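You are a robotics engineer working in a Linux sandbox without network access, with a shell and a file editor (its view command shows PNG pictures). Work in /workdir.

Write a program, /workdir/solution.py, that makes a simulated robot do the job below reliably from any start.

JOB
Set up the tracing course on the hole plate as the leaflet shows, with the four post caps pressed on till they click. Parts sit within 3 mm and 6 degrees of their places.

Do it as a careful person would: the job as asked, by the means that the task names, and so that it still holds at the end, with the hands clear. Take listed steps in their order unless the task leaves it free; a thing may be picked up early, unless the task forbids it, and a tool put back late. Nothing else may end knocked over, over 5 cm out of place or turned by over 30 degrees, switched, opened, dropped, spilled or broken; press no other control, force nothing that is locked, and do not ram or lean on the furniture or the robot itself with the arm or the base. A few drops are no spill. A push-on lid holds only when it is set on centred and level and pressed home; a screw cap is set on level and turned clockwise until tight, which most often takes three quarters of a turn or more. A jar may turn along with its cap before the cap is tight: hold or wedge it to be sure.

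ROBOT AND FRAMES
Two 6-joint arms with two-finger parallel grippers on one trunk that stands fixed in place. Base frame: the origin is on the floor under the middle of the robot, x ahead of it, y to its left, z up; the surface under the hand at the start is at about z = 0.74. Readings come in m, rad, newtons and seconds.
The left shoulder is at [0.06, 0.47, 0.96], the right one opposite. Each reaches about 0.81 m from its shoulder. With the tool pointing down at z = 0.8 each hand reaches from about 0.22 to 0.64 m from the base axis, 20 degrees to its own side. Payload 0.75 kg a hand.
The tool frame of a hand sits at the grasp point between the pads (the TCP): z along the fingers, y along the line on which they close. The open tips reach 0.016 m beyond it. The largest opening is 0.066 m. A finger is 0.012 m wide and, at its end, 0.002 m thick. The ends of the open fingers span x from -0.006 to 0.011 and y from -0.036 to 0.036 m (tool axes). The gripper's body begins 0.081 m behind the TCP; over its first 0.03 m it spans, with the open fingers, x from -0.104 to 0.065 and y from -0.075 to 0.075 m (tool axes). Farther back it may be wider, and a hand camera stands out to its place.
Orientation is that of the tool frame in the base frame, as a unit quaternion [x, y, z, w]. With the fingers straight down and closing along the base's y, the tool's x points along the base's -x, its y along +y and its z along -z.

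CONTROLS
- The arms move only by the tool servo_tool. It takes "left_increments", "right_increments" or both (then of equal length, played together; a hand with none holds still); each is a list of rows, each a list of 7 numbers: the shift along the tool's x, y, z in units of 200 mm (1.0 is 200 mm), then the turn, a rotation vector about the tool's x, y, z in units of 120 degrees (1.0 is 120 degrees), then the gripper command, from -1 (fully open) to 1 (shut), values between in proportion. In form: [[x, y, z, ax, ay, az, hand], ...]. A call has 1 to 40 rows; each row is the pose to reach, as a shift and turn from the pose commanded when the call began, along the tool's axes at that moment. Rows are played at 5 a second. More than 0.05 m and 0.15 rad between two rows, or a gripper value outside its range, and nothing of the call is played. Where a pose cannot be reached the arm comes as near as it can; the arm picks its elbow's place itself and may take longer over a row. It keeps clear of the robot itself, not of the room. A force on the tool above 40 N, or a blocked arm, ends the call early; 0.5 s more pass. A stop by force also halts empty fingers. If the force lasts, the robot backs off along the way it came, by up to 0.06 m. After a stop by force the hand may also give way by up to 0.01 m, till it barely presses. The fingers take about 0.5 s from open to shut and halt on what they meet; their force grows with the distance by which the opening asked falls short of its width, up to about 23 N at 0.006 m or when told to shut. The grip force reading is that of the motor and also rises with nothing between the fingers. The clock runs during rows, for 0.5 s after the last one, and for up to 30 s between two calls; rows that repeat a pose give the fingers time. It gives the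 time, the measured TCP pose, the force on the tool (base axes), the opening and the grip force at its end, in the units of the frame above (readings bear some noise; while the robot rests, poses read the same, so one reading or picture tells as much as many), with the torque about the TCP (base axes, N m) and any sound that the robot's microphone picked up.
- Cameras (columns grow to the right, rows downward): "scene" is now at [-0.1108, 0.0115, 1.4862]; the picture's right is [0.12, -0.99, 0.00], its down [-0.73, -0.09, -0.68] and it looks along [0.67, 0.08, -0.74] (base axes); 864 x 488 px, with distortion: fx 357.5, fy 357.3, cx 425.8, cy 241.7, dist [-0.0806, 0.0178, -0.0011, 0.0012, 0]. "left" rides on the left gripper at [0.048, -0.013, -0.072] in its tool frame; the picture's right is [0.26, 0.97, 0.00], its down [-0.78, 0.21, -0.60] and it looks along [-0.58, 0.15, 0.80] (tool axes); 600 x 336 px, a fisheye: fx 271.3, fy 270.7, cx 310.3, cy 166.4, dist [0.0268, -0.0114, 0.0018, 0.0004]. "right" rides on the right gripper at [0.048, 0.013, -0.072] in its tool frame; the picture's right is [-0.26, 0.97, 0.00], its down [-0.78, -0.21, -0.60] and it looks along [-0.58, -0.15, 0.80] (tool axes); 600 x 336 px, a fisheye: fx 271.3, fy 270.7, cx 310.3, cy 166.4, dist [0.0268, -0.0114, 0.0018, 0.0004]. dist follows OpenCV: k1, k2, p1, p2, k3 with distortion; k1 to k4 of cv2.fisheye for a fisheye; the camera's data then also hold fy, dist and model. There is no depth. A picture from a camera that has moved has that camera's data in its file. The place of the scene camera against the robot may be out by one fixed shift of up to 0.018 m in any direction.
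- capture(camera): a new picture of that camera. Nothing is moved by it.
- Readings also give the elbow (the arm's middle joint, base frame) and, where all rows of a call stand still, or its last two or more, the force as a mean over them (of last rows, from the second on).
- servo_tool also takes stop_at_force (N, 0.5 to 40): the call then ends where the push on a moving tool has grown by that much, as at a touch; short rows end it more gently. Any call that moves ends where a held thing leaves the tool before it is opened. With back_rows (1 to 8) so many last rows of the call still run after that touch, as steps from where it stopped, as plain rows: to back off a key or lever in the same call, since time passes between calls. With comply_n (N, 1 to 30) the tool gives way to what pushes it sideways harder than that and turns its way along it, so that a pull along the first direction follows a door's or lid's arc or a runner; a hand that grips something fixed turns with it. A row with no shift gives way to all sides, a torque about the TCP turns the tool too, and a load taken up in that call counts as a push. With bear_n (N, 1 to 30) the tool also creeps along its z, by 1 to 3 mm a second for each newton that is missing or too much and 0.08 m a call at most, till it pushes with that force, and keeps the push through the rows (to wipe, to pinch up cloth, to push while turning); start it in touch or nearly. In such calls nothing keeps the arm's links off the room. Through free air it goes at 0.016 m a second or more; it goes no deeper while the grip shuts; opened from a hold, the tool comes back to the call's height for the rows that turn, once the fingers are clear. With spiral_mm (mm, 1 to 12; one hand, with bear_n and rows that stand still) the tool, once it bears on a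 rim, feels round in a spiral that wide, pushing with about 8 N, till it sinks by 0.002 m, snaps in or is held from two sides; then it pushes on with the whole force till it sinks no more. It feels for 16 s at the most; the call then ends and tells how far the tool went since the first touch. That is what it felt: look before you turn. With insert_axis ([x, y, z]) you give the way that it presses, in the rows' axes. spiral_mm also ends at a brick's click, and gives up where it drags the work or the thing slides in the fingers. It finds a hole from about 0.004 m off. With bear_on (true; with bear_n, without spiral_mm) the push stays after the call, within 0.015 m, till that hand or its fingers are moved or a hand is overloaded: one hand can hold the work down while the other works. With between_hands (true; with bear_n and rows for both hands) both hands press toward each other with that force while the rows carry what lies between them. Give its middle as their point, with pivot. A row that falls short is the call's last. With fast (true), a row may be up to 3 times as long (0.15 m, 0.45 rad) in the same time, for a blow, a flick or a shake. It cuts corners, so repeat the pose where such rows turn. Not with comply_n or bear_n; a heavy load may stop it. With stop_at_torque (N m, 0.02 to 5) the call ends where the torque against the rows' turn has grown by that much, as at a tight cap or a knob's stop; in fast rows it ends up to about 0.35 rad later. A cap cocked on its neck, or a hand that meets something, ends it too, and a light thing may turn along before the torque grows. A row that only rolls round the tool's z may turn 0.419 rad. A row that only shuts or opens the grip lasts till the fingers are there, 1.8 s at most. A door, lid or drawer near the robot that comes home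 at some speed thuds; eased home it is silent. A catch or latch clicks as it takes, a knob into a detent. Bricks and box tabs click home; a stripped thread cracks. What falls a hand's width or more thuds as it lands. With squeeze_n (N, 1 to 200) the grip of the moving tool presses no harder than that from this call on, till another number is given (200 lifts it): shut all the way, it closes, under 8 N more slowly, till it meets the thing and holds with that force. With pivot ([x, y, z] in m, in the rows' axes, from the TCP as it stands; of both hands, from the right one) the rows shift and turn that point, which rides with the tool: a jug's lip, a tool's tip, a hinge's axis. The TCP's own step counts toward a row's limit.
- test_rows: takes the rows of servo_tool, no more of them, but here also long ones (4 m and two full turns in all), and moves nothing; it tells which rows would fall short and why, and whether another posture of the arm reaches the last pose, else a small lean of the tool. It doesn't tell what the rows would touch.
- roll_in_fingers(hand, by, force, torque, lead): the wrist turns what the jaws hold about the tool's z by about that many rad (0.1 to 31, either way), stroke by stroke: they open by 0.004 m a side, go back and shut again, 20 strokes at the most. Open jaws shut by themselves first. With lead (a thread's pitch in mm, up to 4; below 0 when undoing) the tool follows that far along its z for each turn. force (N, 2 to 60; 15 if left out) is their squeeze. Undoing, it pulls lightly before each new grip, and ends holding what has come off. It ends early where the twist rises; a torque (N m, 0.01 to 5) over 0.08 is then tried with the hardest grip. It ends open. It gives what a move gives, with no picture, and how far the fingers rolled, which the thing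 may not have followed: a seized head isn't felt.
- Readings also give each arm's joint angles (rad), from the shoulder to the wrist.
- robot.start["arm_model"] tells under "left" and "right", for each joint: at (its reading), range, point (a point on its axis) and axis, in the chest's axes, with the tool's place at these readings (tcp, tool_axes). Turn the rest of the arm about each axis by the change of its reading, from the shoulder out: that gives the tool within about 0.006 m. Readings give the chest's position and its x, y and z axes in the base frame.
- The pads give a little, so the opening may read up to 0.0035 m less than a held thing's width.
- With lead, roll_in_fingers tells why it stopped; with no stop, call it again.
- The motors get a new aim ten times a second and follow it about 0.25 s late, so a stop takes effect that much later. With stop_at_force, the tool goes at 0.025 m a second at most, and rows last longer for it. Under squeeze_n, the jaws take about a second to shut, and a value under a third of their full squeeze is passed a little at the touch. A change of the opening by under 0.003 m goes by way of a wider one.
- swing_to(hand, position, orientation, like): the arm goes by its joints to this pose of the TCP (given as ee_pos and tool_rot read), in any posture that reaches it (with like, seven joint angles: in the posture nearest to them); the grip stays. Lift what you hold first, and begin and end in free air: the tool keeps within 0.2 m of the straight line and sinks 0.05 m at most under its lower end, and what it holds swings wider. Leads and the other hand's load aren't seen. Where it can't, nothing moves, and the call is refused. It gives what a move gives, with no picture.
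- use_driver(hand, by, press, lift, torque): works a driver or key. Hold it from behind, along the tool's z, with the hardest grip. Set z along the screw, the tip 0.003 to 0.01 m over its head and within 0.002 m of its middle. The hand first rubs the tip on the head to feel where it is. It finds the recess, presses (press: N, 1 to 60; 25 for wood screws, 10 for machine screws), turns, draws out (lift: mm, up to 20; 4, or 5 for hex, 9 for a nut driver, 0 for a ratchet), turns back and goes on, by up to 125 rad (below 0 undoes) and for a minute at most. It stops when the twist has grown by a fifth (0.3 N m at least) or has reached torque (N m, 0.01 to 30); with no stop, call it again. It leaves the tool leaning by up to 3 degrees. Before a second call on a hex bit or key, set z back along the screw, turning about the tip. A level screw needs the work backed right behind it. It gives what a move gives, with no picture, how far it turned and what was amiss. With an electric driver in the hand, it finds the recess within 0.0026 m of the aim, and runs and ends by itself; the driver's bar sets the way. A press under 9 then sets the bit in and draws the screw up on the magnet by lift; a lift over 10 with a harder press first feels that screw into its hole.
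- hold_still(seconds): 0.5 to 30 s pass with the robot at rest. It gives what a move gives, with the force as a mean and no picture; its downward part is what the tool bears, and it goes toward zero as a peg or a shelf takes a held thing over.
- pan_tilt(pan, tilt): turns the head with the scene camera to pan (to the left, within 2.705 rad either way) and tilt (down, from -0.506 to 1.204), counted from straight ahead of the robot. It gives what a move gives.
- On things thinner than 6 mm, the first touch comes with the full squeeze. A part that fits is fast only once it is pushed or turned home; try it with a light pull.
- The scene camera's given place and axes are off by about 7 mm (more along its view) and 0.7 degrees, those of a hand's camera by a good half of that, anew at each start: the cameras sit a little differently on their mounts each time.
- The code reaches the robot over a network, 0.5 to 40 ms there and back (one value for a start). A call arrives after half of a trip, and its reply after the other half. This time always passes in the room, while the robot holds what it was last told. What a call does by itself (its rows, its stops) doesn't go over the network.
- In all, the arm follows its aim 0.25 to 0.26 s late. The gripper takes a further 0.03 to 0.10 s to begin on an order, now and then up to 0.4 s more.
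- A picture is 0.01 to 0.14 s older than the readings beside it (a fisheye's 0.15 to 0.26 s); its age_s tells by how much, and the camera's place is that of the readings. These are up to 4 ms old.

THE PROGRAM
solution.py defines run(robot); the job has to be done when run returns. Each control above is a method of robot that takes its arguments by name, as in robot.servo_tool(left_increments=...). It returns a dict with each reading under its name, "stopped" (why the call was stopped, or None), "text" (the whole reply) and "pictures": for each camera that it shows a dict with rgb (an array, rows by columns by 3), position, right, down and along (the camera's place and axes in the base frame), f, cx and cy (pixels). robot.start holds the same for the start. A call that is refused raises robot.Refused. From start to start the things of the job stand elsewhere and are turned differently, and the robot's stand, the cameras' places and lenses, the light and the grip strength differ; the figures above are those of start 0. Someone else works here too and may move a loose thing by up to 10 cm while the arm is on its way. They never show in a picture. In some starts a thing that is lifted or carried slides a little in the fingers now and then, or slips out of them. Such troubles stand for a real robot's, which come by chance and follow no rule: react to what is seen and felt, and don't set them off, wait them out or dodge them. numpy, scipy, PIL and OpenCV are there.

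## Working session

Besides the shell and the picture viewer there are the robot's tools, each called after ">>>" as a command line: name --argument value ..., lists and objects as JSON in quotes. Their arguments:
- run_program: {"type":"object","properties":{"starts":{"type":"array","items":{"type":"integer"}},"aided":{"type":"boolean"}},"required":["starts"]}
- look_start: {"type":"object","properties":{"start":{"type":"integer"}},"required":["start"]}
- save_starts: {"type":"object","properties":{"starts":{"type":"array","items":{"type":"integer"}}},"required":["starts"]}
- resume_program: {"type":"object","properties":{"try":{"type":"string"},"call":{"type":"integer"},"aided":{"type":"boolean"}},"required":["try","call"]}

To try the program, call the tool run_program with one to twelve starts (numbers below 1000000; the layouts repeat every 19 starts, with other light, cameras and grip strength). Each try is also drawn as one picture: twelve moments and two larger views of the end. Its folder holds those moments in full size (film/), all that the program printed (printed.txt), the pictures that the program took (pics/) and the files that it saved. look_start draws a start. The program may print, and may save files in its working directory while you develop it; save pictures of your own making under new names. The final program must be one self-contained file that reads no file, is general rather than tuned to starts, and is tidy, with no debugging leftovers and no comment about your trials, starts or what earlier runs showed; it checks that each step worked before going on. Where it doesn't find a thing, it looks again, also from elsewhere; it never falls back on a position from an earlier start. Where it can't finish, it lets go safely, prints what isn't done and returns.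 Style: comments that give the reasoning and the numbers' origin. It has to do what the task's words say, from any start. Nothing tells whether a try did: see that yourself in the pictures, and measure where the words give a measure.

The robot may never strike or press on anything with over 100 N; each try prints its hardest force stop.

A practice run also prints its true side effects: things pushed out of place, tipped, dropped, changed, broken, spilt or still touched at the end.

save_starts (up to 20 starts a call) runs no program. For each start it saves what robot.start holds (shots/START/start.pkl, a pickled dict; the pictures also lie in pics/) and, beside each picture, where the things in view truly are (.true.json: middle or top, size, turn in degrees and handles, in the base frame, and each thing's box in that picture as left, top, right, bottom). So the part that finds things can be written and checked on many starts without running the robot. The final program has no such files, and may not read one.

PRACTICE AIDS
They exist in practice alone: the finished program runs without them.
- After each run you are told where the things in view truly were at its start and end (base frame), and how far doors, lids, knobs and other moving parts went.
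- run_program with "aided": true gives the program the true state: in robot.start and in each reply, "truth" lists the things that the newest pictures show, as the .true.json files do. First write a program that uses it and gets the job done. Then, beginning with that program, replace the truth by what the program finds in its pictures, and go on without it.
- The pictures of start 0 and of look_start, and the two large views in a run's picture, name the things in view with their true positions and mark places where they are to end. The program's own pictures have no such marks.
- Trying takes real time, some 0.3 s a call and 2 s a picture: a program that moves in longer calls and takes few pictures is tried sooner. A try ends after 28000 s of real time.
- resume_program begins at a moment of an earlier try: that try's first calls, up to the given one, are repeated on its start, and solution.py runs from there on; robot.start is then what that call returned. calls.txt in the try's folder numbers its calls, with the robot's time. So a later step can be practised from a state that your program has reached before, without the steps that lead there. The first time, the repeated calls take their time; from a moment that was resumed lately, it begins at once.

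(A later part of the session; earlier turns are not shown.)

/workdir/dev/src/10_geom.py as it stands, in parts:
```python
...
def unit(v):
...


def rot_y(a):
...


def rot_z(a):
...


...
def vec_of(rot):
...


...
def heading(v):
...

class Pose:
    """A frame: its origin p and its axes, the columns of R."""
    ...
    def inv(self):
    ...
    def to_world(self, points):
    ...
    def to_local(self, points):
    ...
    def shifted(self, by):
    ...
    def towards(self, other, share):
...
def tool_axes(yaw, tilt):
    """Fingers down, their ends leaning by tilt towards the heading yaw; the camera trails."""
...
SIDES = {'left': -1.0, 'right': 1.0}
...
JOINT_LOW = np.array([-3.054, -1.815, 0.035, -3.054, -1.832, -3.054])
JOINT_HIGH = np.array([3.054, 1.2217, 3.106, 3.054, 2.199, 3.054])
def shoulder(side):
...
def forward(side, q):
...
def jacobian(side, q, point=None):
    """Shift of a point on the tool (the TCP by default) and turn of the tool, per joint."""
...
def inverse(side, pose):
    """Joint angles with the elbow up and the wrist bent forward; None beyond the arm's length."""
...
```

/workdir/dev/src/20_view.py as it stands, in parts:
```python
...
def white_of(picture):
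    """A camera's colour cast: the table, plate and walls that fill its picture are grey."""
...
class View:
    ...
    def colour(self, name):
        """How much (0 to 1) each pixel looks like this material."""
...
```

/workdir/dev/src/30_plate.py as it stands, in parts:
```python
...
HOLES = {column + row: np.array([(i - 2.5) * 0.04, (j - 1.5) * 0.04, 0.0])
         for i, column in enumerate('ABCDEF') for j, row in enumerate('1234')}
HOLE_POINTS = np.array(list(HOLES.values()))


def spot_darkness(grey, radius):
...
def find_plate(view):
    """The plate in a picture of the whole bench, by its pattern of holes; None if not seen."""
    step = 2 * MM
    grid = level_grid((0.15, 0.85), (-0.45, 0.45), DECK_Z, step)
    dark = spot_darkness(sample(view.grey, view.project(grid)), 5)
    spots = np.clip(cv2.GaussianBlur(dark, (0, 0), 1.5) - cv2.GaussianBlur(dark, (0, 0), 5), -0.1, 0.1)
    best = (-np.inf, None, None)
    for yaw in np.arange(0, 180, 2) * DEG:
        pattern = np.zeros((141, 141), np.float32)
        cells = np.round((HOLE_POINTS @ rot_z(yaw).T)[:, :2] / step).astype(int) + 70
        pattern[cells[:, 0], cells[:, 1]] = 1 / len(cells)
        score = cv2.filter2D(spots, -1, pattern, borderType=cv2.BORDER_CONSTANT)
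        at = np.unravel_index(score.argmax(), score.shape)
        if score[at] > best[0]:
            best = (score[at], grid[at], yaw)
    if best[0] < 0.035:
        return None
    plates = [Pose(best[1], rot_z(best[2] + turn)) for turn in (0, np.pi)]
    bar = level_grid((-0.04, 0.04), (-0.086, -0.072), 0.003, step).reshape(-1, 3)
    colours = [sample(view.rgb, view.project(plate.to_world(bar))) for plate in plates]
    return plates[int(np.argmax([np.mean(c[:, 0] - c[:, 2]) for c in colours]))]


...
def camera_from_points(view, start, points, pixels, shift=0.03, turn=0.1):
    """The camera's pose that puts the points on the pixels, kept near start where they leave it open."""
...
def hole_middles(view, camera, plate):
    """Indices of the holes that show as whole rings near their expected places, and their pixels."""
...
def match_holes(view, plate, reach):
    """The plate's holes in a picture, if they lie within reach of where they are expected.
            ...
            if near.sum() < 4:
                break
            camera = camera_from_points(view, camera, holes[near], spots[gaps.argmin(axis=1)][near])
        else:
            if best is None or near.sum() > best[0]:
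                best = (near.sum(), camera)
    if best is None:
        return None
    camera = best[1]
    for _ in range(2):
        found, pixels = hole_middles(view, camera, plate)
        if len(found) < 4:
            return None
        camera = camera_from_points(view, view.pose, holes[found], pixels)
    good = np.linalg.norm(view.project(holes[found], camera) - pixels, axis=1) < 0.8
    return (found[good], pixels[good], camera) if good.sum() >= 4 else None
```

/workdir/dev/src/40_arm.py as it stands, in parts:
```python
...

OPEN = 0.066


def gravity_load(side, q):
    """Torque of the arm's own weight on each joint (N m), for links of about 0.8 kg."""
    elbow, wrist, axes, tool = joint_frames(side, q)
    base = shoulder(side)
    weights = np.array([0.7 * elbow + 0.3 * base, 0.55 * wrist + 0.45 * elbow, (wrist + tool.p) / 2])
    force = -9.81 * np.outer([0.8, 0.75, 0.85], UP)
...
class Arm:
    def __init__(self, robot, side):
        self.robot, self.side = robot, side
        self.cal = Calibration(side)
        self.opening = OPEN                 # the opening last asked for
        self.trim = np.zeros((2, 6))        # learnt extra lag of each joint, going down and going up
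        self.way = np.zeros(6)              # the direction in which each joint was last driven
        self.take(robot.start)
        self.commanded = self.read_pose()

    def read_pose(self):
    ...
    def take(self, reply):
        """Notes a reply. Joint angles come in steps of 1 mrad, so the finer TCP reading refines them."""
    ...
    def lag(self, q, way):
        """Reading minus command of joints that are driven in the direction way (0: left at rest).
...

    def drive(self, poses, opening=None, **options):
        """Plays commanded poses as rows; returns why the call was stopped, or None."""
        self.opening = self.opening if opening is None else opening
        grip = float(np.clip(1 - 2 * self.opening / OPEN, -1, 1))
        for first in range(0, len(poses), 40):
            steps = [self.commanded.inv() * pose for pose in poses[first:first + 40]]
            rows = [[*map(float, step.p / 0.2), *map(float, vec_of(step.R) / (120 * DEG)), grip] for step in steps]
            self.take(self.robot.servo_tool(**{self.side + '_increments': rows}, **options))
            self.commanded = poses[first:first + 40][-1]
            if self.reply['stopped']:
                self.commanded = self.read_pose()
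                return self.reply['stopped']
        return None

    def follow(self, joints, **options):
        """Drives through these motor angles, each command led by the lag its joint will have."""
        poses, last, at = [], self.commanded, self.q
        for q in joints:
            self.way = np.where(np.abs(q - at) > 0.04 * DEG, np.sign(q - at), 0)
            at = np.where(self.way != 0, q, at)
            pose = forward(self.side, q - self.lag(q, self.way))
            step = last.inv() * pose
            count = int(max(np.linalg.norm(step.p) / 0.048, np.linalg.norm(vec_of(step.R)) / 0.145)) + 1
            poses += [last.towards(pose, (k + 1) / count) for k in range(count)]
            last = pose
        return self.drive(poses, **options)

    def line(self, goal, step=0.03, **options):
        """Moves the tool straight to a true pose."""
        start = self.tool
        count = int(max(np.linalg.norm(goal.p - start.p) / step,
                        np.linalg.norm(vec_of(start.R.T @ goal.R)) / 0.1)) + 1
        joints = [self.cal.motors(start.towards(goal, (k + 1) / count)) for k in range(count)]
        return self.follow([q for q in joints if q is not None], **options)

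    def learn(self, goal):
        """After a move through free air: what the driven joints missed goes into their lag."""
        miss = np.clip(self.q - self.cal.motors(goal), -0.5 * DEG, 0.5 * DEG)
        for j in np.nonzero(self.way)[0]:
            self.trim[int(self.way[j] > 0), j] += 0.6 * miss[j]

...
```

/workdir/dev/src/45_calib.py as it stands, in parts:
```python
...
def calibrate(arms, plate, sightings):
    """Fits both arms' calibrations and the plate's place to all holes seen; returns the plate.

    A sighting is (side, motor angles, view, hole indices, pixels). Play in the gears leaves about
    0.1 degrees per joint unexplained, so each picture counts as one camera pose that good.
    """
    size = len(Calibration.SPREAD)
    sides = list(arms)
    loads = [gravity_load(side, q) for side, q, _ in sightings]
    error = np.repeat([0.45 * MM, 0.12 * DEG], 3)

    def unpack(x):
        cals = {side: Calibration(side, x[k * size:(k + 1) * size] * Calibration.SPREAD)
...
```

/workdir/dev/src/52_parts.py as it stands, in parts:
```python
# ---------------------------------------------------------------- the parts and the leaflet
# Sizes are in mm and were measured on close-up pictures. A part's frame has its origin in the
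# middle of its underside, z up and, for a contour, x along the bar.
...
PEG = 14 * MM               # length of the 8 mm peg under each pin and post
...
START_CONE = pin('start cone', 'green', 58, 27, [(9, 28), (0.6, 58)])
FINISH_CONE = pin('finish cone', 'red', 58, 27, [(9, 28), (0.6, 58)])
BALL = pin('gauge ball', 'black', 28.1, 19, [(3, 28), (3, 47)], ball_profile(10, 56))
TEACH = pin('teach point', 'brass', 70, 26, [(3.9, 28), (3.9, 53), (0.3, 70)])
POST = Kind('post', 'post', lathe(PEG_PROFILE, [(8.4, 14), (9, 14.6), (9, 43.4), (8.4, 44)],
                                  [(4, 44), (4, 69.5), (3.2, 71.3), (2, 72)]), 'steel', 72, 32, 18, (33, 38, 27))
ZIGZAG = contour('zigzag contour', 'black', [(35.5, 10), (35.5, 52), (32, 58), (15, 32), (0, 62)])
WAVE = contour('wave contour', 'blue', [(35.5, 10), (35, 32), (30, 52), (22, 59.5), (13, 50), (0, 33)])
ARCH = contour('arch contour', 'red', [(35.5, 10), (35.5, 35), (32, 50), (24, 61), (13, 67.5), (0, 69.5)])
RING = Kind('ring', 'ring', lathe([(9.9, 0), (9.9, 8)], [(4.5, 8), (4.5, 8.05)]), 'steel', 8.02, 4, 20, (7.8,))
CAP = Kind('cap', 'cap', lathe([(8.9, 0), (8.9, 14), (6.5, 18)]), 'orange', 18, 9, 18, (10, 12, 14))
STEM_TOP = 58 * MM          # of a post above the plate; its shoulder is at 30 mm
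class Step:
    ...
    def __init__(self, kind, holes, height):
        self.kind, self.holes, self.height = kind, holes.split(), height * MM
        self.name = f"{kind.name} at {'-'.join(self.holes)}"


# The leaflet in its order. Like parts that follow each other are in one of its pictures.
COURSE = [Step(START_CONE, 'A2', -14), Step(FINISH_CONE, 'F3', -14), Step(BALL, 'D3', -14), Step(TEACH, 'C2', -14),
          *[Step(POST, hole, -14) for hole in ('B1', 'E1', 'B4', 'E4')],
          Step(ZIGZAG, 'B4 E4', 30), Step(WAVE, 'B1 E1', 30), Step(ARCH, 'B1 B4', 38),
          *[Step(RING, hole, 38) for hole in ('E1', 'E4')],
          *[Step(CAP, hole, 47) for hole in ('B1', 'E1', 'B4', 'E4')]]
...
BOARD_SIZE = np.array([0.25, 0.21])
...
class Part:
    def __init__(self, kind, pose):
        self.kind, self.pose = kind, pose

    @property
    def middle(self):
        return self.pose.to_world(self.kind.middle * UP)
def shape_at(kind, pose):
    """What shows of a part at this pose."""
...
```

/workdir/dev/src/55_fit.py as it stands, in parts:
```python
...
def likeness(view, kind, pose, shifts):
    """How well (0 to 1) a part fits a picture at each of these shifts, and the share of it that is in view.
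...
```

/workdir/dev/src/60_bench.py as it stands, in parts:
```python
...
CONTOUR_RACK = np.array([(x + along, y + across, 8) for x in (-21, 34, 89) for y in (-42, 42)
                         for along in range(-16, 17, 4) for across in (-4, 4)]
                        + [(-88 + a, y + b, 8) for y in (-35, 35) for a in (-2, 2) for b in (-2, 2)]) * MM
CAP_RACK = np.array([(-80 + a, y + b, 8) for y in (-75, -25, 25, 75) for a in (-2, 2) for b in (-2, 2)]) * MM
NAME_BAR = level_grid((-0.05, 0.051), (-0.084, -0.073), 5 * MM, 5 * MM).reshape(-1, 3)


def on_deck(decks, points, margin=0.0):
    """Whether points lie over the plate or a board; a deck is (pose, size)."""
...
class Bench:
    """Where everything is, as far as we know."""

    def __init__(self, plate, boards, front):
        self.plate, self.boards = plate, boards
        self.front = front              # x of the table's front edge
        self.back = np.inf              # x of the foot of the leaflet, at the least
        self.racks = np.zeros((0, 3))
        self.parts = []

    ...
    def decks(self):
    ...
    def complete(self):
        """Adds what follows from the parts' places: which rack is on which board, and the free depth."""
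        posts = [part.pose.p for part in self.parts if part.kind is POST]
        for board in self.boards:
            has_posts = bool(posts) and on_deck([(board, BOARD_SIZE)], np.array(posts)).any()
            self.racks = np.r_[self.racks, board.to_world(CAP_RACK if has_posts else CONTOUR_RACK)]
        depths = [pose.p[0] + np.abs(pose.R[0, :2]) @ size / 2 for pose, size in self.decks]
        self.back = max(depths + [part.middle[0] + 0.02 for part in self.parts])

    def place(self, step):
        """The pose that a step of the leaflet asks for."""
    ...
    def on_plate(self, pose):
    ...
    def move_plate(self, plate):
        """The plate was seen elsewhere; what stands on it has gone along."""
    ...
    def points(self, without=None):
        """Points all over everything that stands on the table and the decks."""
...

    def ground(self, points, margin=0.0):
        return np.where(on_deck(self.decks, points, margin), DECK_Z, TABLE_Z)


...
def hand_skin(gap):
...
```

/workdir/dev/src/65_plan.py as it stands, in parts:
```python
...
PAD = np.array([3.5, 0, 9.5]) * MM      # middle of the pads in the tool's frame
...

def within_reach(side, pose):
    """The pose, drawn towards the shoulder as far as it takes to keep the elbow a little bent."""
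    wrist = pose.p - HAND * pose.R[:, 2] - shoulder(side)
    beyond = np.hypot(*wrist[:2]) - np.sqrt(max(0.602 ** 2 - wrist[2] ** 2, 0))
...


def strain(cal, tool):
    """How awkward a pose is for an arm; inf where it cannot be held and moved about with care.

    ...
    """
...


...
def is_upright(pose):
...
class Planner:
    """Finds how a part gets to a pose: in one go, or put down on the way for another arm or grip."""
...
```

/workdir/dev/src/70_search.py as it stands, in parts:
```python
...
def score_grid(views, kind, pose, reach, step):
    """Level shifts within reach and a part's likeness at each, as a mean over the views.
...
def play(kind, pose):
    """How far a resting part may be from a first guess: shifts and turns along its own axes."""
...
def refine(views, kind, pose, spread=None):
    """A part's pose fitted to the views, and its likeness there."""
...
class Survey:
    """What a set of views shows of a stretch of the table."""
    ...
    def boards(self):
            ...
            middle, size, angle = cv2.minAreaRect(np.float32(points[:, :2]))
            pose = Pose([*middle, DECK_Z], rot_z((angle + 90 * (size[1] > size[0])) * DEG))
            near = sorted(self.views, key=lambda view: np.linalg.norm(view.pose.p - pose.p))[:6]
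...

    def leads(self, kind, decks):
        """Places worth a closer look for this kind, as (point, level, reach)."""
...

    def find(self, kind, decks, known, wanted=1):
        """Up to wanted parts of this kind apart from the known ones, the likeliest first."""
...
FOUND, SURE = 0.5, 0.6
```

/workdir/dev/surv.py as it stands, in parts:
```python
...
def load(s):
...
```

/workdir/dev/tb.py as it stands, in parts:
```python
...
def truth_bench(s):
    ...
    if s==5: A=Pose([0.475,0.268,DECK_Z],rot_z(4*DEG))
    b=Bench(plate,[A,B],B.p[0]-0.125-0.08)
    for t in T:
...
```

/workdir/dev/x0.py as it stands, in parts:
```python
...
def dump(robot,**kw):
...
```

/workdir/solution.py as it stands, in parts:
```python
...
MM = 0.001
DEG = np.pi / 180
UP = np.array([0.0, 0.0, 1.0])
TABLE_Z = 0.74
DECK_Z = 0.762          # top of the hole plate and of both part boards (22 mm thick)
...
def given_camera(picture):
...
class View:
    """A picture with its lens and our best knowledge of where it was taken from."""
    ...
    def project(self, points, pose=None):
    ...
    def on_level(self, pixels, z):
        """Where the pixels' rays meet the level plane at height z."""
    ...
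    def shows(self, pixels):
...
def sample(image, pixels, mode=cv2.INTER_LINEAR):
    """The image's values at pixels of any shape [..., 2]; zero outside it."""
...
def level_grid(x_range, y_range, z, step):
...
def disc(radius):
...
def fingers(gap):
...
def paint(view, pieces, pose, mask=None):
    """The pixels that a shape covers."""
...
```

```bash
cd /workdir/dev && python3 - <<'E'
p='src/65_plan.py'; s=open(p).read()
a=s.index("def within_reach"); b=s.index("def strain")
wr=s[a:b]; s=s[:a]+s[b:]; open(p,'w').write(s)
p='src/10_geom.py'; s=open(p).read(); s=s.rstrip('\n')+'\n\n\n'+wr.rstrip('\n')+'\n'; open(p,'w').write(s)

p='src/40_arm.py'; s=open(p).read()
s=s.replace('''OPEN = 0.066

''','''OPEN = 0.066
COMPLIANCE = np.array([0.36, 0.27, 0.1, 0.5, 0.5, 0.5]) * DEG       # of each joint, per N m


class Mishap(Exception):
    """Something is not as it was believed to be; the bench has to be looked over again."""

''')
s=s.replace('''        self.take(robot.start)
''','''        self.load = np.zeros((0, 3))        # points on what the hand holds, in the tool's frame
        self.parked = False
        self.white = None
        self.take(robot.start)
''')
a=s.index("    def drive(")
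s=s[:a]+'''    def drive(self, poses, opening=None, **options):
        """Plays commanded poses as rows. A stop by force or a lost load raises Mishap."""
        self.opening = self.opening if opening is None else opening
        grip = float(np.clip(1 - 2 * self.opening / OPEN, -1, 1))
        for first in range(0, len(poses), 40):
            steps = [self.commanded.inv() * pose for pose in poses[first:first + 40]]
            rows = [[*map(float, step.p / 0.2), *map(float, vec_of(step.R) / (120 * DEG)), grip] for step in steps]
            self.take(self.robot.servo_tool(**{self.side + '_increments': rows}, **options))
            self.commanded = poses[first:first + 40][-1]
            if self.reply['stopped']:
                self.commanded = self.read_pose()
                raise Mishap(f"the {self.side} arm was stopped: {self.reply['stopped']}")

    def follow(self, joints, push=0.0, **options):
        """Drives through these motor angles, each command led by the lag its joint will have.

        With push (N) the commands are also led by what the joints give when the tool presses
        down that hard; a command that only lies lower would make the tool skid outwards.
        """
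        poses, last, at = [], self.commanded, self.q
        for q in joints:
            self.way = np.where(np.abs(q - at) > 0.04 * DEG, np.sign(q - at), 0)
            at = np.where(self.way != 0, q, at)
            command = q - self.lag(q, self.way) - COMPLIANCE * jacobian(self.side, q)[2] * push
            pose = forward(self.side, np.clip(command, JOINT_LOW + 0.002, JOINT_HIGH - 0.002))
            step = last.inv() * pose
            count = int(max(np.linalg.norm(step.p) / 0.048, np.linalg.norm(vec_of(step.R)) / 0.145)) + 1
            poses += [last.towards(pose, (k + 1) / count) for k in range(count)]
            last = pose
        self.drive(poses, **options)

    def motors(self, pose):
        return self.cal.motors(within_reach(self.side, pose))

    def line(self, goal, step=0.03, **options):
        """Moves the tool straight to a true pose."""
        start = self.tool
        count = int(max(np.linalg.norm(goal.p - start.p) / step,
                        np.linalg.norm(vec_of(start.R.T @ goal.R)) / 0.1)) + 1
        self.follow([self.motors(start.towards(goal, (k + 1) / count)) for k in range(count)], **options)

    def settle(self, goal, level=0.8 * MM, height=1.2 * MM, tries=4, step=0.012):
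        """Goes to a pose in free air till it is this near. What the joints miss goes into their lag."""
        for _ in range(tries):
            self.line(goal, step)
            miss = np.clip(self.q - self.motors(goal), -0.5 * DEG, 0.5 * DEG)
            for j in np.nonzero(self.way)[0]:
                self.trim[int(self.way[j] > 0), j] += 0.6 * miss[j]
            self.trim = np.clip(self.trim, -1.2 * DEG, 1.2 * DEG)
            off = self.tool.p - goal.p
            if np.hypot(*off[:2]) < level and abs(off[2]) < height:
                break

    def lowest(self, tool):
        return tool.to_world(np.r_[hand_skin(self.gap), self.load])[:, 2].min()

    def raised(self, tool, height):
        """The pose, lifted till hand and load are above that height."""
        return tool.shifted(max(0.0, height - self.lowest(tool)) * UP)

    def backed_off(self, tool, height):
        """The pose, drawn back along the fingers till hand and load are above that height."""
        return tool.shifted(max(0.0, height - self.lowest(tool)) * tool.R[:, 2] / tool.R[2, 2])

    def travel(self, goal, height, opening=None):
        """Rises to that height and goes by the joints to the goal, or as near above it as that allows."""
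        self.parked = False
        if self.lowest(self.tool) < height - 8 * MM:
            self.line(self.raised(self.tool, height), 0.02)
        start, end = self.q, self.motors(self.raised(goal, height))
        count = int(np.max(np.abs(end - start) / [0.06, 0.06, 0.08, 0.12, 0.12, 0.12])) + 1
        joints = [start + (end - start) * (k + 1) / count for k in range(count)]
        for q in joints:
            while self.lowest(forward(self.side, q + self.cal.x[:6])) < height - 5 * MM:
                q[1] -= 0.005
        self.follow(joints, opening=opening)

    def swing(self, goal):
        """A move by the robot's own planner; it also pins the commanded pose down anew."""
        q = self.motors(goal)
        self.way = np.sign(q - self.q)
        q = q - self.lag(q, self.way)
        pose = forward(self.side, q)
        self.take(self.robot.swing_to(hand=self.side, position=pose.p.tolist(), like=np.insert(q, 2, 0).tolist(),
                                      orientation=Rotation.from_matrix(pose.R).as_quat().tolist()))
        self.commanded = self.read_pose() if self.reply['stopped'] else pose

    def park(self, height):
        """Out of the other arm's way and of the head camera's view."""
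        if not self.parked:
            home = Pose([0.33, -0.48 * SIDES[self.side], 1.03], tool_axes(0, 0))
            if self.tool.p[2] < 0.95:
                self.travel(home.shifted(-0.02 * UP), height)
            self.swing(home)
            self.parked = True

    def set_opening(self, opening):
        self.drive([self.commanded], opening)

    def look(self):
        """A picture from the hand, fingers masked out. It is up to 0.26 s old, so the arm rests first."""
        self.take(self.robot.hold_still(seconds=0.5))
        picture = self.robot.capture(camera=self.side)['pictures'][self.side]
        if self.white is None:
            self.white = white_of(picture)
        view = View(picture, self.tool * self.cal.mount, self.white)
        view.free[cv2.dilate(paint(view, fingers(self.gap), self.tool), disc(4)) > 0] = 0
        return view
'''
open(p,'w').write(s)

p='src/30_plate.py'; s=open(p).read()
s=s.replace('''    plates = [Pose(best[1], rot_z(best[2] + turn)) for turn in (0, np.pi)]
    bar = level_grid((-0.04, 0.04), (-0.086, -0.072), 0.003, step).reshape(-1, 3)
    colours = [sample(view.rgb, view.project(plate.to_world(bar))) for plate in plates]
    return plates[int(np.argmax([np.mean(c[:, 0] - c[:, 2]) for c in colours]))]
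''','''    return Pose(best[1], rot_z(best[2]))


def right_way_round(views, plate):
    """The holes look the same from both sides; the name bar tells which row is the first."""
    plates = [plate * Pose(R=rot_z(turn)) for turn in (0, np.pi)]
    orange = [sum(sample(view.colour('orange'), view.project(way.to_world(NAME_BAR))).sum() for view in views)
              for way in plates]
    return plates[int(np.argmax(orange))]
''')
s=s.replace('''HOLE_POINTS = np.array(list(HOLES.values()))
''','''HOLE_POINTS = np.array(list(HOLES.values()))
NAME_BAR = level_grid((-0.05, 0.051), (-0.084, -0.073), 5 * MM, 5 * MM).reshape(-1, 3)
''')
s=s.replace('''    camera = best[1]
    for _ in range(2):''','''    camera = best[1]
    # The pattern repeats, so it may have been matched a row or column off: count the spots on it.
    cells = plate.to_local(camera.to_world(view.pose.to_local(flat)))[:, :2] / 0.04 + [2.5, 1.5]
    cells = np.round(cells[np.abs(cells - np.round(cells)).max(axis=1) < 0.08])
    steps = sorted(np.ndindex(5, 5), key=lambda step: np.abs(np.subtract(step, 2)).sum())
    counts = [np.all((cells + step - 2 >= 0) & (cells + step - 2 <= [5, 3]), axis=1).sum() for step in steps]
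    if max(counts) > counts[0] + 1:
        camera = camera.shifted(plate.R[:, :2] @ np.subtract(steps[int(np.argmax(counts))], 2) * 0.04)
    for _ in range(2):''')
s+='''

def plate_in(view, plate, reach):
    """The plate, lying level, where a hand's picture shows it; None if it is not within reach of plate."""
    match = match_holes(view, plate, reach)
    if match is None:
        return None
    model, seen = HOLE_POINTS[match[0]], view.on_level(match[1], DECK_Z)
    a, b = model - model.mean(axis=0), seen - seen.mean(axis=0)
    turn = rot_z(np.arctan2(np.cross(a, b)[:, 2].sum(), np.sum(a * b)))
    return Pose(seen.mean(axis=0) - turn @ model.mean(axis=0), turn)


def plate_close_up(view, plate):
    """The plate as this very picture has it, from however few holes; play in the gears allows a little."""
    camera = view.pose
    for _ in range(2):
        found, pixels = hole_middles(view, camera, plate)
        if len(found):
            camera = camera_from_points(view, view.pose, plate.to_world(HOLE_POINTS[found]), pixels, 1.2 * MM, 0.2 * DEG)
    return view.pose * camera.inv() * plate
'''
open(p,'w').write(s)
p='src/60_bench.py'; s=open(p).read()
s=s.replace("NAME_BAR = level_grid((-0.05, 0.051), (-0.084, -0.073), 5 * MM, 5 * MM).reshape(-1, 3)\n","")
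s=s.replace('''    def ground(''','''    def safe_height(self):
        """Above this nothing is in the way; a contour on its board, the tallest loose thing, ends at 0.842."""
        return max(0.842, self.points()[:, 2].max()) + 0.018

    def ground(''')
open(p,'w').write(s)

p='src/45_calib.py'; s=open(p).read()
s=s.replace('''    A sighting is (side, motor angles, view, hole indices, pixels). Play in the gears leaves about
''','''    A sighting is (side, motor angles, camera pose in the plate's frame). Play in the gears leaves about
''')
open(p,'w').write(s)

p='src/52_parts.py'; s=open(p).read()
s=s.replace('''        self.name = f"{kind.name} at {'-'.join(self.holes)}"
''','''        self.name = f"{kind.name} at {'-'.join(self.holes)}"
        self.sink = PEG if kind.pegged else STEM_TOP - self.height      # from the first touch to its seat
''')
s=s.replace('''        self.kind, self.pose = kind, pose

''','''        self.kind, self.pose = kind, pose
        self.step = None            # the step of the leaflet that it has been put in place for

''')
open(p,'w').write(s)

p='src/70_search.py'; s=open(p).read()
s=s.replace('''            pose = Pose([*middle, DECK_Z], rot_z((angle + 90 * (size[1] > size[0])) * DEG))''','''            yaw = (angle + 90 * (size[1] > size[0]) + 90) % 180 - 90
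            pose = Pose([*middle, DECK_Z], rot_z(yaw * DEG))''')
s=s.replace('''    def leads(''','''    def front_edge(self, limit):
        """x of the table's front edge: the last long straight edge before limit; limit if there is none."""
        grid = level_grid((self.ranges[0][0], limit), (-0.45, 0.3), TABLE_Z, self.STEP)
        steps = np.full(grid.shape[:2], np.nan)
        for view in sorted(self.views, key=lambda view: -view.pose.p[0]):
            pixels = view.project(grid)
            grey = np.where(view.shows(pixels), np.log(sample(view.grey, pixels) + 10), np.nan)
            change = np.abs(np.roll(grey, 2, axis=0) - np.roll(grey, -2, axis=0))
            steps[2:-2] = np.where(np.isnan(change), steps, change)[2:-2]
        edges = np.nonzero(np.mean(np.nan_to_num(steps) > 0.12, axis=1) > 0.4)[0]
        return grid[edges[-1], 0, 0] if len(edges) else limit

    def leads(''')
open(p,'w').write(s)
E
cat > src/80_work.py <<'E'


# ---------------------------------------------------------------- looking round

def facing(side, point, tilt, turn=0.0):
    """Tool axes that lean by tilt away from the shoulder towards a point, turned by turn."""
    return tool_axes(heading(point - shoulder(side)) + turn, tilt)


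def vantage(arm, point, distance):
    """A comfortable pose from which the hand's camera has a point in front of the fingers."""
    for tilt in (0, -0.15, 0.15, -0.3, 0.3, 0.45, 0.6, 0.75):
        axes = facing(arm.side, point, tilt)
        sight = axes @ unit([-0.28, -0.08 * SIDES[arm.side], 0.96])
        tool = Pose(point - distance * sight - axes @ arm.cal.mount.p, axes)
        if strain(arm.cal, tool) < 0.8:
            break
    return tool


class Lookout:
    """Gets to know the arms and the bench."""

    # Tilt, turn and distance of the views that calibrate an arm; between them all joints move.
    CALIBRATION_VIEWS = [(0.1, 0, 0.22), (0.0, -0.9, 0.14), (0.45, -0.6, 0.12), (0.5, 0, 0.25),
                         (0.45, 0.6, 0.12), (0.0, 0.9, 0.14), (-0.25, 0, 0.16), (0.25, 0, 0.1)]
    # Each view covers about 0.25 m both ways, so these overlap over all that the arms can reach.
    SWEEP = {'right': [(0.28, -0.45), (0.45, -0.45), (0.62, -0.45), (0.62, -0.2), (0.45, -0.2), (0.28, -0.2)],
             'left': [(0.28, 0.3), (0.45, 0.3), (0.62, 0.3), (0.62, 0.05), (0.45, 0.05), (0.28, 0.05)]}

    def __init__(self, robot):
        self.robot = robot
        self.arms = {side: Arm(robot, side) for side in SIDES}
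        self.bench = None

    @property
    def height(self):
        return self.bench.safe_height() if self.bench else 0.87

    def use(self, side):
        """One arm works at a time, with the other one parked."""
        for other in self.arms.values():
            if other.side != side:
                other.park(self.height)
        return self.arms.get(side)

    def plate_from_afar(self):
        """The plate to within a few centimetres, by the head's camera."""
        self.use(None)
        for pan, tilt in ((-0.1, 0.9), (0.25, 0.75), (-0.4, 1.05)):
            self.robot.pan_tilt(pan=pan, tilt=tilt)
            picture = self.robot.capture(camera='scene')['pictures']['scene']
            plate = find_plate(View(picture, given_camera(picture)))
            if plate is not None:
                return plate
        raise Mishap('the hole plate is not to be seen')

    def calibrate(self):
        """Both hands look at the plate's holes from all round; that gives their errors and its place."""
        plate, sightings, views = self.plate_from_afar(), [], []
        for side in SIDES:
            arm = self.use(side)
            for tilt, turn, distance in self.CALIBRATION_VIEWS:
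                axes = facing(side, plate.p, tilt, turn)
                tool = Pose(plate.p - distance * axes @ arm.cal.mount.R[:, 2], axes)
                tool.p[2] = max(tool.p[2], 0.89)
                for _ in range(30):
                    if strain(arm.cal, tool) > 1:
                        tool.p += 0.01 * unit((shoulder(side) - tool.p) * [1, 1, 0])
                arm.travel(tool, self.height)
                view = arm.look()
                match = match_holes(view, plate, 0.03 if any(seen[0] == side for seen in sightings) else 0.08)
                if match is not None:
                    sightings.append((side, arm.q, plate.inv() * match[2]))
                    views.append(view)
                    plate = calibrate(self.arms, plate, sightings)
            if sum(seen[0] == side for seen in sightings) < 4:
                raise Mishap(f'the {side} hand does not see the holes of the plate')
        for view, (_, _, camera) in zip(views, sightings):
            view.pose = plate * camera
        self.bench = Bench(right_way_round(views, plate))

    def sweep(self, shift):
        views = []
        for side in sorted(SIDES, key=lambda side: self.arms[side].parked):
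            arm = self.use(side)
            for x, y in self.SWEEP[side]:
                arm.travel(vantage(arm, np.array([x, y, TABLE_Z]) + shift, 0.28), self.height)
                views.append(arm.look())
        return views

    def follow_plate(self, views):
        """Finds the plate in these views; if it is far from where it was, the head's camera helps."""
        bench = self.bench
        near = sorted(views, key=lambda view: np.linalg.norm(view.pose.p + [0.1, 0, 0] - bench.plate.p))[:4]
        for far in (False, True):
            guess = self.plate_from_afar() if far else bench.plate
            found = [plate for plate in (plate_in(view, guess, 0.05) for view in near) if plate is not None]
            for plate in found:
                if sum(np.linalg.norm(plate.p - other.p) < 6 * MM for other in found) > max(1, len(found) / 2):
                    return bench.move_plate(right_way_round(near, plate) if far else plate)
        raise Mishap('the hole plate is not to be seen')

    def survey(self, shift=np.zeros(3)):
        """Looks the whole bench over: checks the loose parts known so far and seeks the others."""
        bench, views = self.bench, self.sweep(shift)
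        self.follow_plate(views)
        survey = Survey(views, (0.17, 0.76), (-0.66, 0.52))
        bench.boards = survey.boards()
        bench.front = survey.front_edge(min(pose.p[0] - np.abs(pose.R[0, :2]) @ size / 2 for pose, size in bench.decks[1:] or bench.decks) - 0.02)
        for part in [part for part in bench.parts if part.step is None]:
            part.pose, score = refine(views, part.kind, part.pose)
            if score < FOUND:
                bench.parts.remove(part)
        for kind in (ARCH, WAVE, ZIGZAG, START_CONE, FINISH_CONE, BALL, TEACH, CAP, POST, RING):
            lacking = sum(step.kind is kind for step in COURSE) - sum(part.kind is kind for part in bench.parts)
            if lacking:
                bench.parts += survey.find(kind, bench.decks, bench.parts, lacking)
        bench.complete()


# ---------------------------------------------------------------- handling a part

SEEN = 0.42         # likeness that confirms a part where it is expected; bare ground scores under 0.35


def spot(view, kind, pose, reach):
    """A part's pose in one close view, if it is within reach of pose; else None."""
    shifts, scores = score_grid([view], kind, pose, reach, 1.2 * MM)
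    pose = pose.shifted(shifts[np.argmax(scores - 0.05 * np.sum(shifts ** 2, axis=1) / reach ** 2)])
    spread = play(kind, pose) * ([0.5, 0.5, 0.4, 1, 1, 0.4] if kind.family == 'contour' else 0.6)
    pose = fit_shape([view], shape_at(kind, pose), pose, spread)[0]
    return pose if score_grid([view], kind, pose, 0.6 * MM, 0.6 * MM)[1].max() > SEEN else None


def spot_in_hand(view, arm, kind, held):
    """The pose of the held part in the tool's frame. It may have slid or swung between the pads."""
    tool, best = arm.tool, (-np.inf, held)
    slides = level_grid(*[(-7 * MM, 7.5 * MM)] * 2, 0, 1 * MM).reshape(-1, 3)[:, [0, 2, 1]]
    for swing in np.array([0, 4, -4, 8, -8, 13, -13]) * DEG:
        swung = Pose(PAD, rot_y(swing)) * Pose(-PAD) * held
        scores = likeness(view, kind, tool * swung, slides @ tool.R.T)[0]
        scores -= 0.02 * np.linalg.norm(slides, axis=1) / (2 * MM) + 0.025 * np.sqrt(abs(swing) / (4 * DEG))
        if scores.max() > best[0]:
            best = (scores.max(), swung.shifted(slides[scores.argmax()]))
    # The pads leave it free only to slide along them and to swing about the line on which they close.
    spread = np.array([1.5 * MM, 1.5 * MM, 1.2 * MM, 1.2 * DEG, 3 * DEG, 1.2 * DEG * (kind.family == 'contour')])
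    return tool.inv() * fit_shape([view], kind.shape, tool * best[1], spread, (6, 4, 3, 2, 1.5))[0]


class Carry:
    """One leg of a part's way: picking it up, carrying it and putting it down."""

    def __init__(self, lookout, part, leg, step=None):
        self.bench, self.height = lookout.bench, lookout.height
        self.part, self.kind, self.leg, self.step = part, part.kind, leg, step
        self.arm = lookout.use(leg.side)
        self.held = None            # the part's pose in the tool's frame
        self.on_plate = self.bench.on_plate(leg.target)
        self.local = self.bench.plate.inv() * leg.target
        self.sink = step.sink if step else PEG * (self.on_plate and self.kind.pegged)

    def pick(self):
        """Grips and lifts the part; False if it has shifted enough to call for a new plan."""
        arm, leg, kind = self.arm, self.leg, self.kind
        arm.travel(arm.backed_off(leg.source * leg.grip, self.height), self.height, leg.openings[0])
        pose = spot(arm.look(), kind, leg.source, 0.01)
        if pose is None:
            raise Mishap(f'the {kind.name} is not where it was')
        self.part.pose = pose
        if np.linalg.norm(pose.p - leg.source.p) > 6 * MM:
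            return False
        arm.travel(pose * leg.grip, self.height)
        arm.line((pose * leg.grip).shifted(0.02 * UP), 0.02)
        for _ in range(3):
            arm.settle(pose * leg.grip)
            pose = spot(arm.look(), kind, pose, 4 * MM)
            if pose is None:
                raise Mishap(f'the {kind.name} is not between the fingers')
            off = np.abs((pose * leg.grip).to_local(arm.tool.p))
            if np.all(off < [1.8 * MM, 1.3 * MM, 2 * MM]):
                break
        self.part.pose = pose
        # Closing centres the part between the pads and squares it to them.
        held = arm.tool.inv() * pose
        tilt = heading((held.R @ leg.grip.R)[[2, 0], 2])
        middle = leg.grip.to_world(PAD)
        axes = rot_y(tilt) @ leg.grip.R.T
        self.held = Pose(held.to_world(middle) * [1, 0, 1] - axes @ middle, axes)
        arm.set_opening(0)
        self.check_grip()
        arm.load = self.held.to_world(kind.skin)
        arm.line(arm.tool.shifted(0.024 * UP), 0.008)
        return True

    def check_grip(self):
        """The pads give, so the opening reads up to 3.5 mm less than the part's width."""
        if not -5 * MM < self.arm.gap - self.kind.width < 2 * MM:
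            raise Mishap(f'the {self.kind.name} is not in the grip')

    def aim(self, seat, above=0.0):
        return seat.shifted(above * UP) * self.held.inv()

    def look(self):
        """Sees how the part sits in the hand; returns the view, with the part masked out."""
        arm = self.arm
        view = arm.look()
        self.check_grip()
        self.held = spot_in_hand(view, arm, self.kind, self.held)
        arm.load = self.held.to_world(self.kind.skin)
        view.free[cv2.dilate(paint(view, self.kind.shape.pieces, arm.tool * self.held), disc(2)) > 0] = 0
        return view

    def seat_in(self, view):
        """The part's seat by this close view, in which the plate's holes show up the arm's last errors."""
        if not self.on_plate:
            return self.leg.target
        seat = plate_close_up(view, self.bench.plate) * self.local
        return Pose(seat.p, rot_z(heading(seat.R[:, 0])))

    def bring(self):
        """Carries the part to just above its seat; returns that seat."""
        arm, bench, seat = self.arm, self.bench, self.leg.target
        if self.on_plate:
            overview = self.aim(seat).shifted(0.5 * (bench.plate.p - seat.p) * [1, 1, 0])
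            for tool in (overview, overview.shifted(0.06 * overview.R[:, 0] * [1, 1, 0])):
                arm.travel(arm.backed_off(tool, self.height), self.height)
                plate = plate_in(self.look(), bench.plate, 0.025)
                if plate is not None:
                    break
            if plate is None or np.linalg.norm((plate * self.local).p - seat.p) > 0.02:
                raise Mishap('the hole plate is not where it was')
            bench.move_plate(plate)
            seat = bench.plate * self.local
        arm.travel(self.aim(seat), self.height)
        arm.line(self.aim(seat, self.sink + 0.025), 0.02)
        arm.settle(self.aim(seat, self.sink + 0.01), 1.5 * MM, 2 * MM, 2)
        return self.seat_in(self.look())

    def thread(self, seat):
        """Gets a peg into its hole or a part onto its stems; returns the seat as it was felt.

        The plate slides under a few newtons, so the part is never dragged over it: it is let down
        gently, and if it does not sink in it is lifted and tried at the likeliest place that is left.
        """
        arm = self.arm
        offsets = level_grid(*[(-4.5 * MM, 4.6 * MM)] * 2, 0, 0.3 * MM).reshape(-1, 3)
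        chance = np.exp(-np.sum(offsets ** 2, axis=1) / (2 * (1.2 * MM) ** 2))
        catches = np.exp(-np.sum((offsets[:, None] - offsets) ** 2, axis=2) / (2 * (0.9 * MM) ** 2))
        for attempt in range(10):
            trial = seat.shifted(offsets[np.argmax(catches @ chance)])
            arm.settle(self.aim(trial, self.sink + 5 * MM), 1 * MM, 2 * MM, 3)
            arm.line(self.aim(trial, self.sink - 6 * MM), 3 * MM)
            if self.kind.family == 'contour':       # with one end on a stem's tip it swings in the fingers
                self.look()
            pose = arm.tool * self.held
            miss = pose.p - seat.p
            if miss[2] + 0.06 * abs(pose.R[2, 0]) * (self.kind.family == 'contour') < self.sink - 3 * MM:
                return seat.shifted(miss * [1, 1, 0])
            chance *= 1 - 0.9 * np.exp(-(np.sum((offsets - miss * [1, 1, 0]) ** 2, axis=1) / (1.5 * MM) ** 2) ** 2)
            arm.line(self.aim(trial, self.sink + 6 * MM), 6 * MM)
            if attempt % 3 == 2:
                seat = self.seat_in(self.look())
        raise Mishap(f'the {self.kind.name} does not go in')

    def press(self, seat):
        """Lowers the part till it rests on its seat. A cap is pressed on till it is heard to click."""
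        arm = self.arm
        for push in (0, 2, 4, 7, 10, 14, 18) if self.kind is CAP and self.step else (0, 2, 4):
            arm.line(self.aim(seat, -0.5 * MM), 4 * MM, push=push)
            depth = (arm.tool * self.held).p[2] - seat.p[2]
            done = 'heard' in arm.reply['text'] if self.kind is CAP and self.step else depth < 1 * MM
            if done:
                break
        if push:
            arm.line(arm.tool)
        return done

    def release(self, seat):
        """Lets go, draws back and looks; returns the part's pose if it is on its seat, else None."""
        arm, kind = self.arm, self.kind
        self.part.pose = seat
        arm.set_opening(self.leg.openings[1])
        arm.load, self.held = arm.load[:0], None
        tool = arm.tool
        arm.line(tool.shifted(0.03 * UP), 0.01)
        arm.travel(arm.backed_off(tool, self.bench.safe_height()), self.bench.safe_height())
        view = arm.look()
        if self.on_plate:
            self.bench.move_plate(plate_in(view, self.bench.plate, 0.015) or self.bench.plate)
            seat = self.seat_in(view)
        if not self.sink:
            return spot(view, kind, seat, 8 * MM)
        # In a hole or on stems it can only be too high, or lean a little.
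        heights = np.arange(-2, self.sink / MM + 4) * MM
        pose = seat.shifted(heights[np.argmax(likeness(view, kind, seat, np.outer(heights, UP))[0] - 4 * np.abs(heights))] * UP)
        spread = np.array([0.5 * MM, 0.5 * MM, 2 * MM, 0.7 * DEG, 0.7 * DEG, 0])
        pose = fit_shape([view], shape_at(kind, pose), pose, spread, (3, 2, 1.5))[0]
        self.part.pose = (self.bench.plate * self.local) * (seat.inv() * pose)
        score = score_grid([view], kind, pose, 0.6 * MM, 0.6 * MM)[1].max()
        return self.part.pose if score > SEEN - 0.07 and np.linalg.norm(pose.p - seat.p) < 2.5 * MM else None

    def put(self):
        seat = self.bring()
        if self.sink:
            seat = self.thread(seat)
        home = self.press(seat)
        pose = self.release(seat)
        if self.step and self.kind is CAP:
            pose = self.part.pose if home else None
        if pose is None:
            raise Mishap(f'the {self.kind.name} is not on its seat')
        self.part.pose = self.bench.place(self.step) if self.step else pose
        self.part.step = self.step

    def give_up(self):
        """After a mishap: whatever is still held is set down where it came from, and the hand lifted clear."""
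        arm = self.arm
        if self.held is not None and arm.gap > self.kind.width / 2 and len(arm.load):
            home = self.part.pose
            arm.travel(self.aim(home), self.height)
            arm.line(self.aim(home, 0.02), 0.02)
            arm.settle(self.aim(home, 0.016))
            arm.line(self.aim(home), 3 * MM)
        arm.load = arm.load[:0]
        arm.set_opening(max(self.leg.openings))
        arm.line(arm.raised(arm.tool, self.height), 0.015)
E
cat > src/90_run.py <<'E'


# ---------------------------------------------------------------- the job

class Job(Lookout):
    def open_steps(self):
        done = [part.step for part in self.bench.parts]
        return [step for step in COURSE if step not in done]

    def route(self, part, step):
        cals = {side: arm.cal for side, arm in self.arms.items()}
        return Planner(self.bench, cals, part).route(self.bench.place(step))

    def next_move(self):
        """The part, step and legs to go on with. Of like steps the farthest comes first, while there is room."""
        bench, steps = self.bench, self.open_steps()
        step = max((step for step in steps if step.kind is steps[0].kind),
                   key=lambda step: min(np.linalg.norm(bench.place(step).p - shoulder(side)) for side in SIDES))
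        parts = [part for part in bench.parts if part.kind is step.kind and part.step is None]
        if not parts:
            raise Mishap(f'no {step.kind.name} is to be seen')
        for part in sorted(parts, key=lambda part: (not bench.on_plate(part.pose), np.linalg.norm(part.pose.p - bench.plate.p))):
            legs = self.route(part, step)
            if legs:
                return part, step, legs
        raise Mishap(f'there is no way to bring the {step.name}')

    def work(self):
        part, step, legs = self.next_move()
        carry = Carry(self, part, legs[0], step if len(legs) == 1 else None)
        try:
            if carry.pick():
                carry.put()
        except Mishap:
            carry.give_up()
            raise


def run(robot):
    job = Job(robot)
    job.calibrate()
    job.survey()
    mishaps = 0
    while job.open_steps() and mishaps < 4:
        try:
            job.work()
        except Mishap as mishap:
            print('Looking again:', mishap)
            mishaps += 1
            job.survey()
    job.use(None)
    print('Not done:', [step.name for step in job.open_steps()])
E
python3 - <<'E'
p='/workdir/dev/src/60_bench.py'; s=open(p).read()
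s=s.replace('''    def __init__(self, plate, boards, front):
        self.plate, self.boards = plate, boards
        self.front = front              # x of the table's front edge
''','''    def __init__(self, plate):
        self.plate, self.boards = plate, []
        self.front = np.inf             # x of the table's front edge
''')
s=s.replace('''        posts = [part.pose.p for part in self.parts if part.kind is POST]
        for board in self.boards:
            has_posts = bool(posts) and on_deck([(board, BOARD_SIZE)], np.array(posts)).any()
            self.racks = np.r_[self.racks, board.to_world(CAP_RACK if has_posts else CONTOUR_RACK)]
''','''        caps = np.array([part.pose.p for part in self.parts if part.kind in (POST, CAP)]).reshape(-1, 3)
        self.racks = self.racks[:0]
        for board in self.boards:
            has_caps = on_deck([(board, BOARD_SIZE)], caps).any()
            self.racks = np.r_[self.racks, board.to_world(CAP_RACK if has_caps else CONTOUR_RACK)]
''')
open(p,'w').write(s)
p='/workdir/dev/tb.py'; s=open(p).read()
s=s.replace("b=Bench(plate,[A,B],B.p[0]-0.125-0.08)","b=Bench(plate); b.boards=[A,B]; b.front=B.p[0]-0.125-0.08")
open(p,'w').write(s)
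E
cat > dlog.py <<'E'


# ======== development logging (not part of the final program)
import pickle, sys, time, traceback
np.set_printoptions(precision=1, suppress=True, linewidth=200)
SHOTS=[]; EVENTS=[]; JOB=[None]; NOW={}
_log=open('log.txt','w')
def L(*a): print(*a,file=_log,flush=True)
def mm(v): return (np.asarray(v)/MM).round(1)
def PP(p): return None if p is None else (p.p.copy(),p.R.copy())
def wrapm(cls,name,after):
    f=getattr(cls,name)
    def g(self,*a,**k):
        r=f(self,*a,**k); after(self,r,*a,**k); return r
    setattr(cls,name,g)
_View=View.__init__
def _vi(self,picture,pose,white=1.0): _View(self,picture,pose,white); self.pic=dict(picture,rgb=cv2.imencode('.jpg',np.asarray(picture['rgb'])[...,::-1],[1,97,cv2.IMWRITE_JPEG_SAMPLING_FACTOR,cv2.IMWRITE_JPEG_SAMPLING_FACTOR_444])[1]); self.white=white
View.__init__=_vi
def _look(a,v):
    v.n=len(SHOTS); SHOTS.append(dict(side=a.side,q=a.q,gap=a.gap,pic=v.pic,white=v.white,cam=PP(v.pose),tool=PP(a.tool),t=a.reply['t'],fits=[],tag=sys._getframe(2).f_code.co_name+':'+sys._getframe(3).f_code.co_name))
wrapm(Arm,'look',_look)
_take=Arm.take
def _t(self,reply):
    _take(self,reply)
    if reply is not self.robot.start:
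        extra=[l for l in reply['text'].split('\n') if not l.startswith(('left_','right_','chest','head','t:','truth'))]
        if extra: L('      >>',round(reply['t'],1),extra)
Arm.take=_t
_spot=spot
def spot(view,kind,pose,reach):
    global SEEN
    keep=SEEN; SEEN=-1; r=_spot(view,kind,pose,reach); SEEN=keep; sc=score_grid([view],kind,r,0.6*MM,0.6*MM)[1].max()
    SHOTS[view.n]['fits'].append((kind.name,PP(r),PP(pose))); L(f'    #{view.n} spot',mm(r.p-pose.p),(vec_of(r.R@pose.R.T)/DEG).round(1),'%.2f'%sc)
    return r if sc>SEEN else None
_sih=spot_in_hand
def spot_in_hand(view,arm,kind,held):
    r=_sih(view,arm,kind,held); d=held.inv()*r; SHOTS[view.n]['fits'].append((kind.name,PP(arm.tool*r),PP(arm.tool*held)))
    L(f'    #{view.n} inhand',mm(d.p),(vec_of(d.R)/DEG).round(1),'%.2f'%likeness(view,kind,arm.tool*r,np.zeros((1,3)))[0][0],'gap',mm(arm.gap)); return r
_pi=plate_in
def plate_in(view,plate,reach):
    r=_pi(view,plate,reach); L(f'    #{view.n} plate',None if r is None else (mm(r.p-plate.p)[:2],round(float(heading((plate.inv()*r).R[:,0])/DEG),2),len(hole_middles(view,view.pose,r)[0]))); return r
def _si(c,r,view):
    if c.on_plate: L(f'    #{view.n} seat',mm(r.p-(c.bench.plate*c.local).p),'holes',len(hole_middles(view,view.pose,r*c.local.inv())[0])); SHOTS[view.n]['seat']=PP(r)
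    NOW['seat']=r
wrapm(Carry,'seat_in',_si)
def _ln(a,r,goal,step=0.03,**o):
    who=sys._getframe(2).f_code.co_name
    if who in('thread','press') and step<5*MM:
        c=NOW['c']; P=a.tool*c.held; S=NOW.get('seat',c.leg.target); G=goal*c.held
        L(f'      {who}',o,'aim',S.R.T@mm(G.p-S.p),'got',S.R.T@mm(P.p-S.p),'sink',mm(c.sink),'rot',(vec_of(S.R.T@P.R)/DEG).round(1),'F',np.array(a.reply[a.side+'_contact_force']))
wrapm(Arm,'line',_ln)
def _st(a,r,goal,*x,**k):
    e=a.tool.p-goal.p
    if np.abs(e).max()>1.3*MM: L('      settle',mm(e))
wrapm(Arm,'settle',_st)
def _ci(c,r,lookout,part,leg,step=None):
    NOW['c']=c; NOW.pop('seat',None); a=c.arm; q=lambda P:(inverse(leg.side,P*leg.grip)/DEG).round()
    L(f"t={a.reply['t']:.0f} {step.name if step else 'stage '+part.kind.name} {leg.side} tilt {np.arctan2(leg.grip.R[0,2],-leg.grip.R[2,2])/DEG:.0f} pad",mm(leg.grip.to_world(PAD)),'cost %.1f'%(leg.cost-3),'from',mm(leg.source.p).round(),'to',mm(leg.target.p).round(),'q',q(leg.source),q(leg.target),'open',mm(leg.openings))
wrapm(Carry,'__init__',_ci)
_fs=fit_shape
def fit_shape(views,shape,start,*a,**k):
    r=_fs(views,shape,start,*a,**k)
    if sys._getframe(1).f_code.co_name=='release':
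        c=NOW['c']; v=views[0]; SHOTS[v.n]['fits'].append((c.kind.name,PP(r[0]),PP(NOW['seat'])))
        L(f'    #{v.n} check',mm(r[0].p-NOW['seat'].p),(vec_of(r[0].R@NOW['seat'].R.T)/DEG).round(1),'%.2f'%score_grid([v],c.kind,r[0],0.6*MM,0.6*MM)[1].max())
    return r
def _sv(j,r,*a):
    b=j.bench; L('survey #%d'%len(SHOTS),'plate',mm(b.plate.p),round(heading(b.plate.R[:,0])/DEG,1),'front %.3f back %.3f'%(b.front,b.back),'boards',[(mm(x.p[:2]).tolist(),round(float(heading(x.R[:,0])/DEG))) for x in b.boards])
    L('   ','; '.join('%s %s%s'%(p.kind.name[:6],mm(p.pose.p).round().astype(int).tolist(),'' if is_upright(p.pose) else 'L') for p in b.parts if p.step is None))
    EVENTS.append(dict(n=len(SHOTS),plate=PP(b.plate),boards=[PP(x) for x in b.boards],front=b.front,parts=[(p.kind.name,PP(p.pose),p.step and COURSE.index(p.step)) for p in b.parts]))
wrapm(Lookout,'survey',_sv)
def _cal(j,r):
    for s,a in j.arms.items(): L(s,a.cal.x[:6]/DEG,mm(a.cal.x[6:9]),a.cal.x[9:]/DEG)
wrapm(Lookout,'calibrate',_cal)
wrapm(Lookout,'__init__',lambda j,r,robot: JOB.__setitem__(0,j))
_mi=Mishap.__init__
def _m(self,*a): _mi(self,*a); L('!! MISHAP',*a)
Mishap.__init__=_m
_run=run
def run(robot):
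    t0=time.time()
    try: _run(robot)
    except BaseException: L(traceback.format_exc()); print(traceback.format_exc()[-400:])
    finally:
        j=JOB[0]; L('end t=%.0f real %.0f cpu %.0f'%(max(a.reply['t'] for a in j.arms.values()),time.time()-t0,time.process_time()))
        pickle.dump(dict(shots=SHOTS,events=EVENTS,cal={s:a.cal.x for s,a in j.arms.items()}),open('out.pkl','wb'))
E
cat > mk.sh <<'E'
#!/bin/bash
cd /workdir/dev; cat src/*.py "$@" > ../solution.py; python3 -c "exec(compile(open('/workdir/solution.py').read().replace(\"open('log.txt','w')\",'None'),'s','exec'))"
E
chmod +x mk.sh; ./mk.sh dlog.py; git add -A >/dev/null; git commit -qm "first full program" ; df -h /workdir | tail -1
```

```text
/dev/vda        252G  1.8G   80G   3% /bash: git: command not found
bash: git: command not found
```

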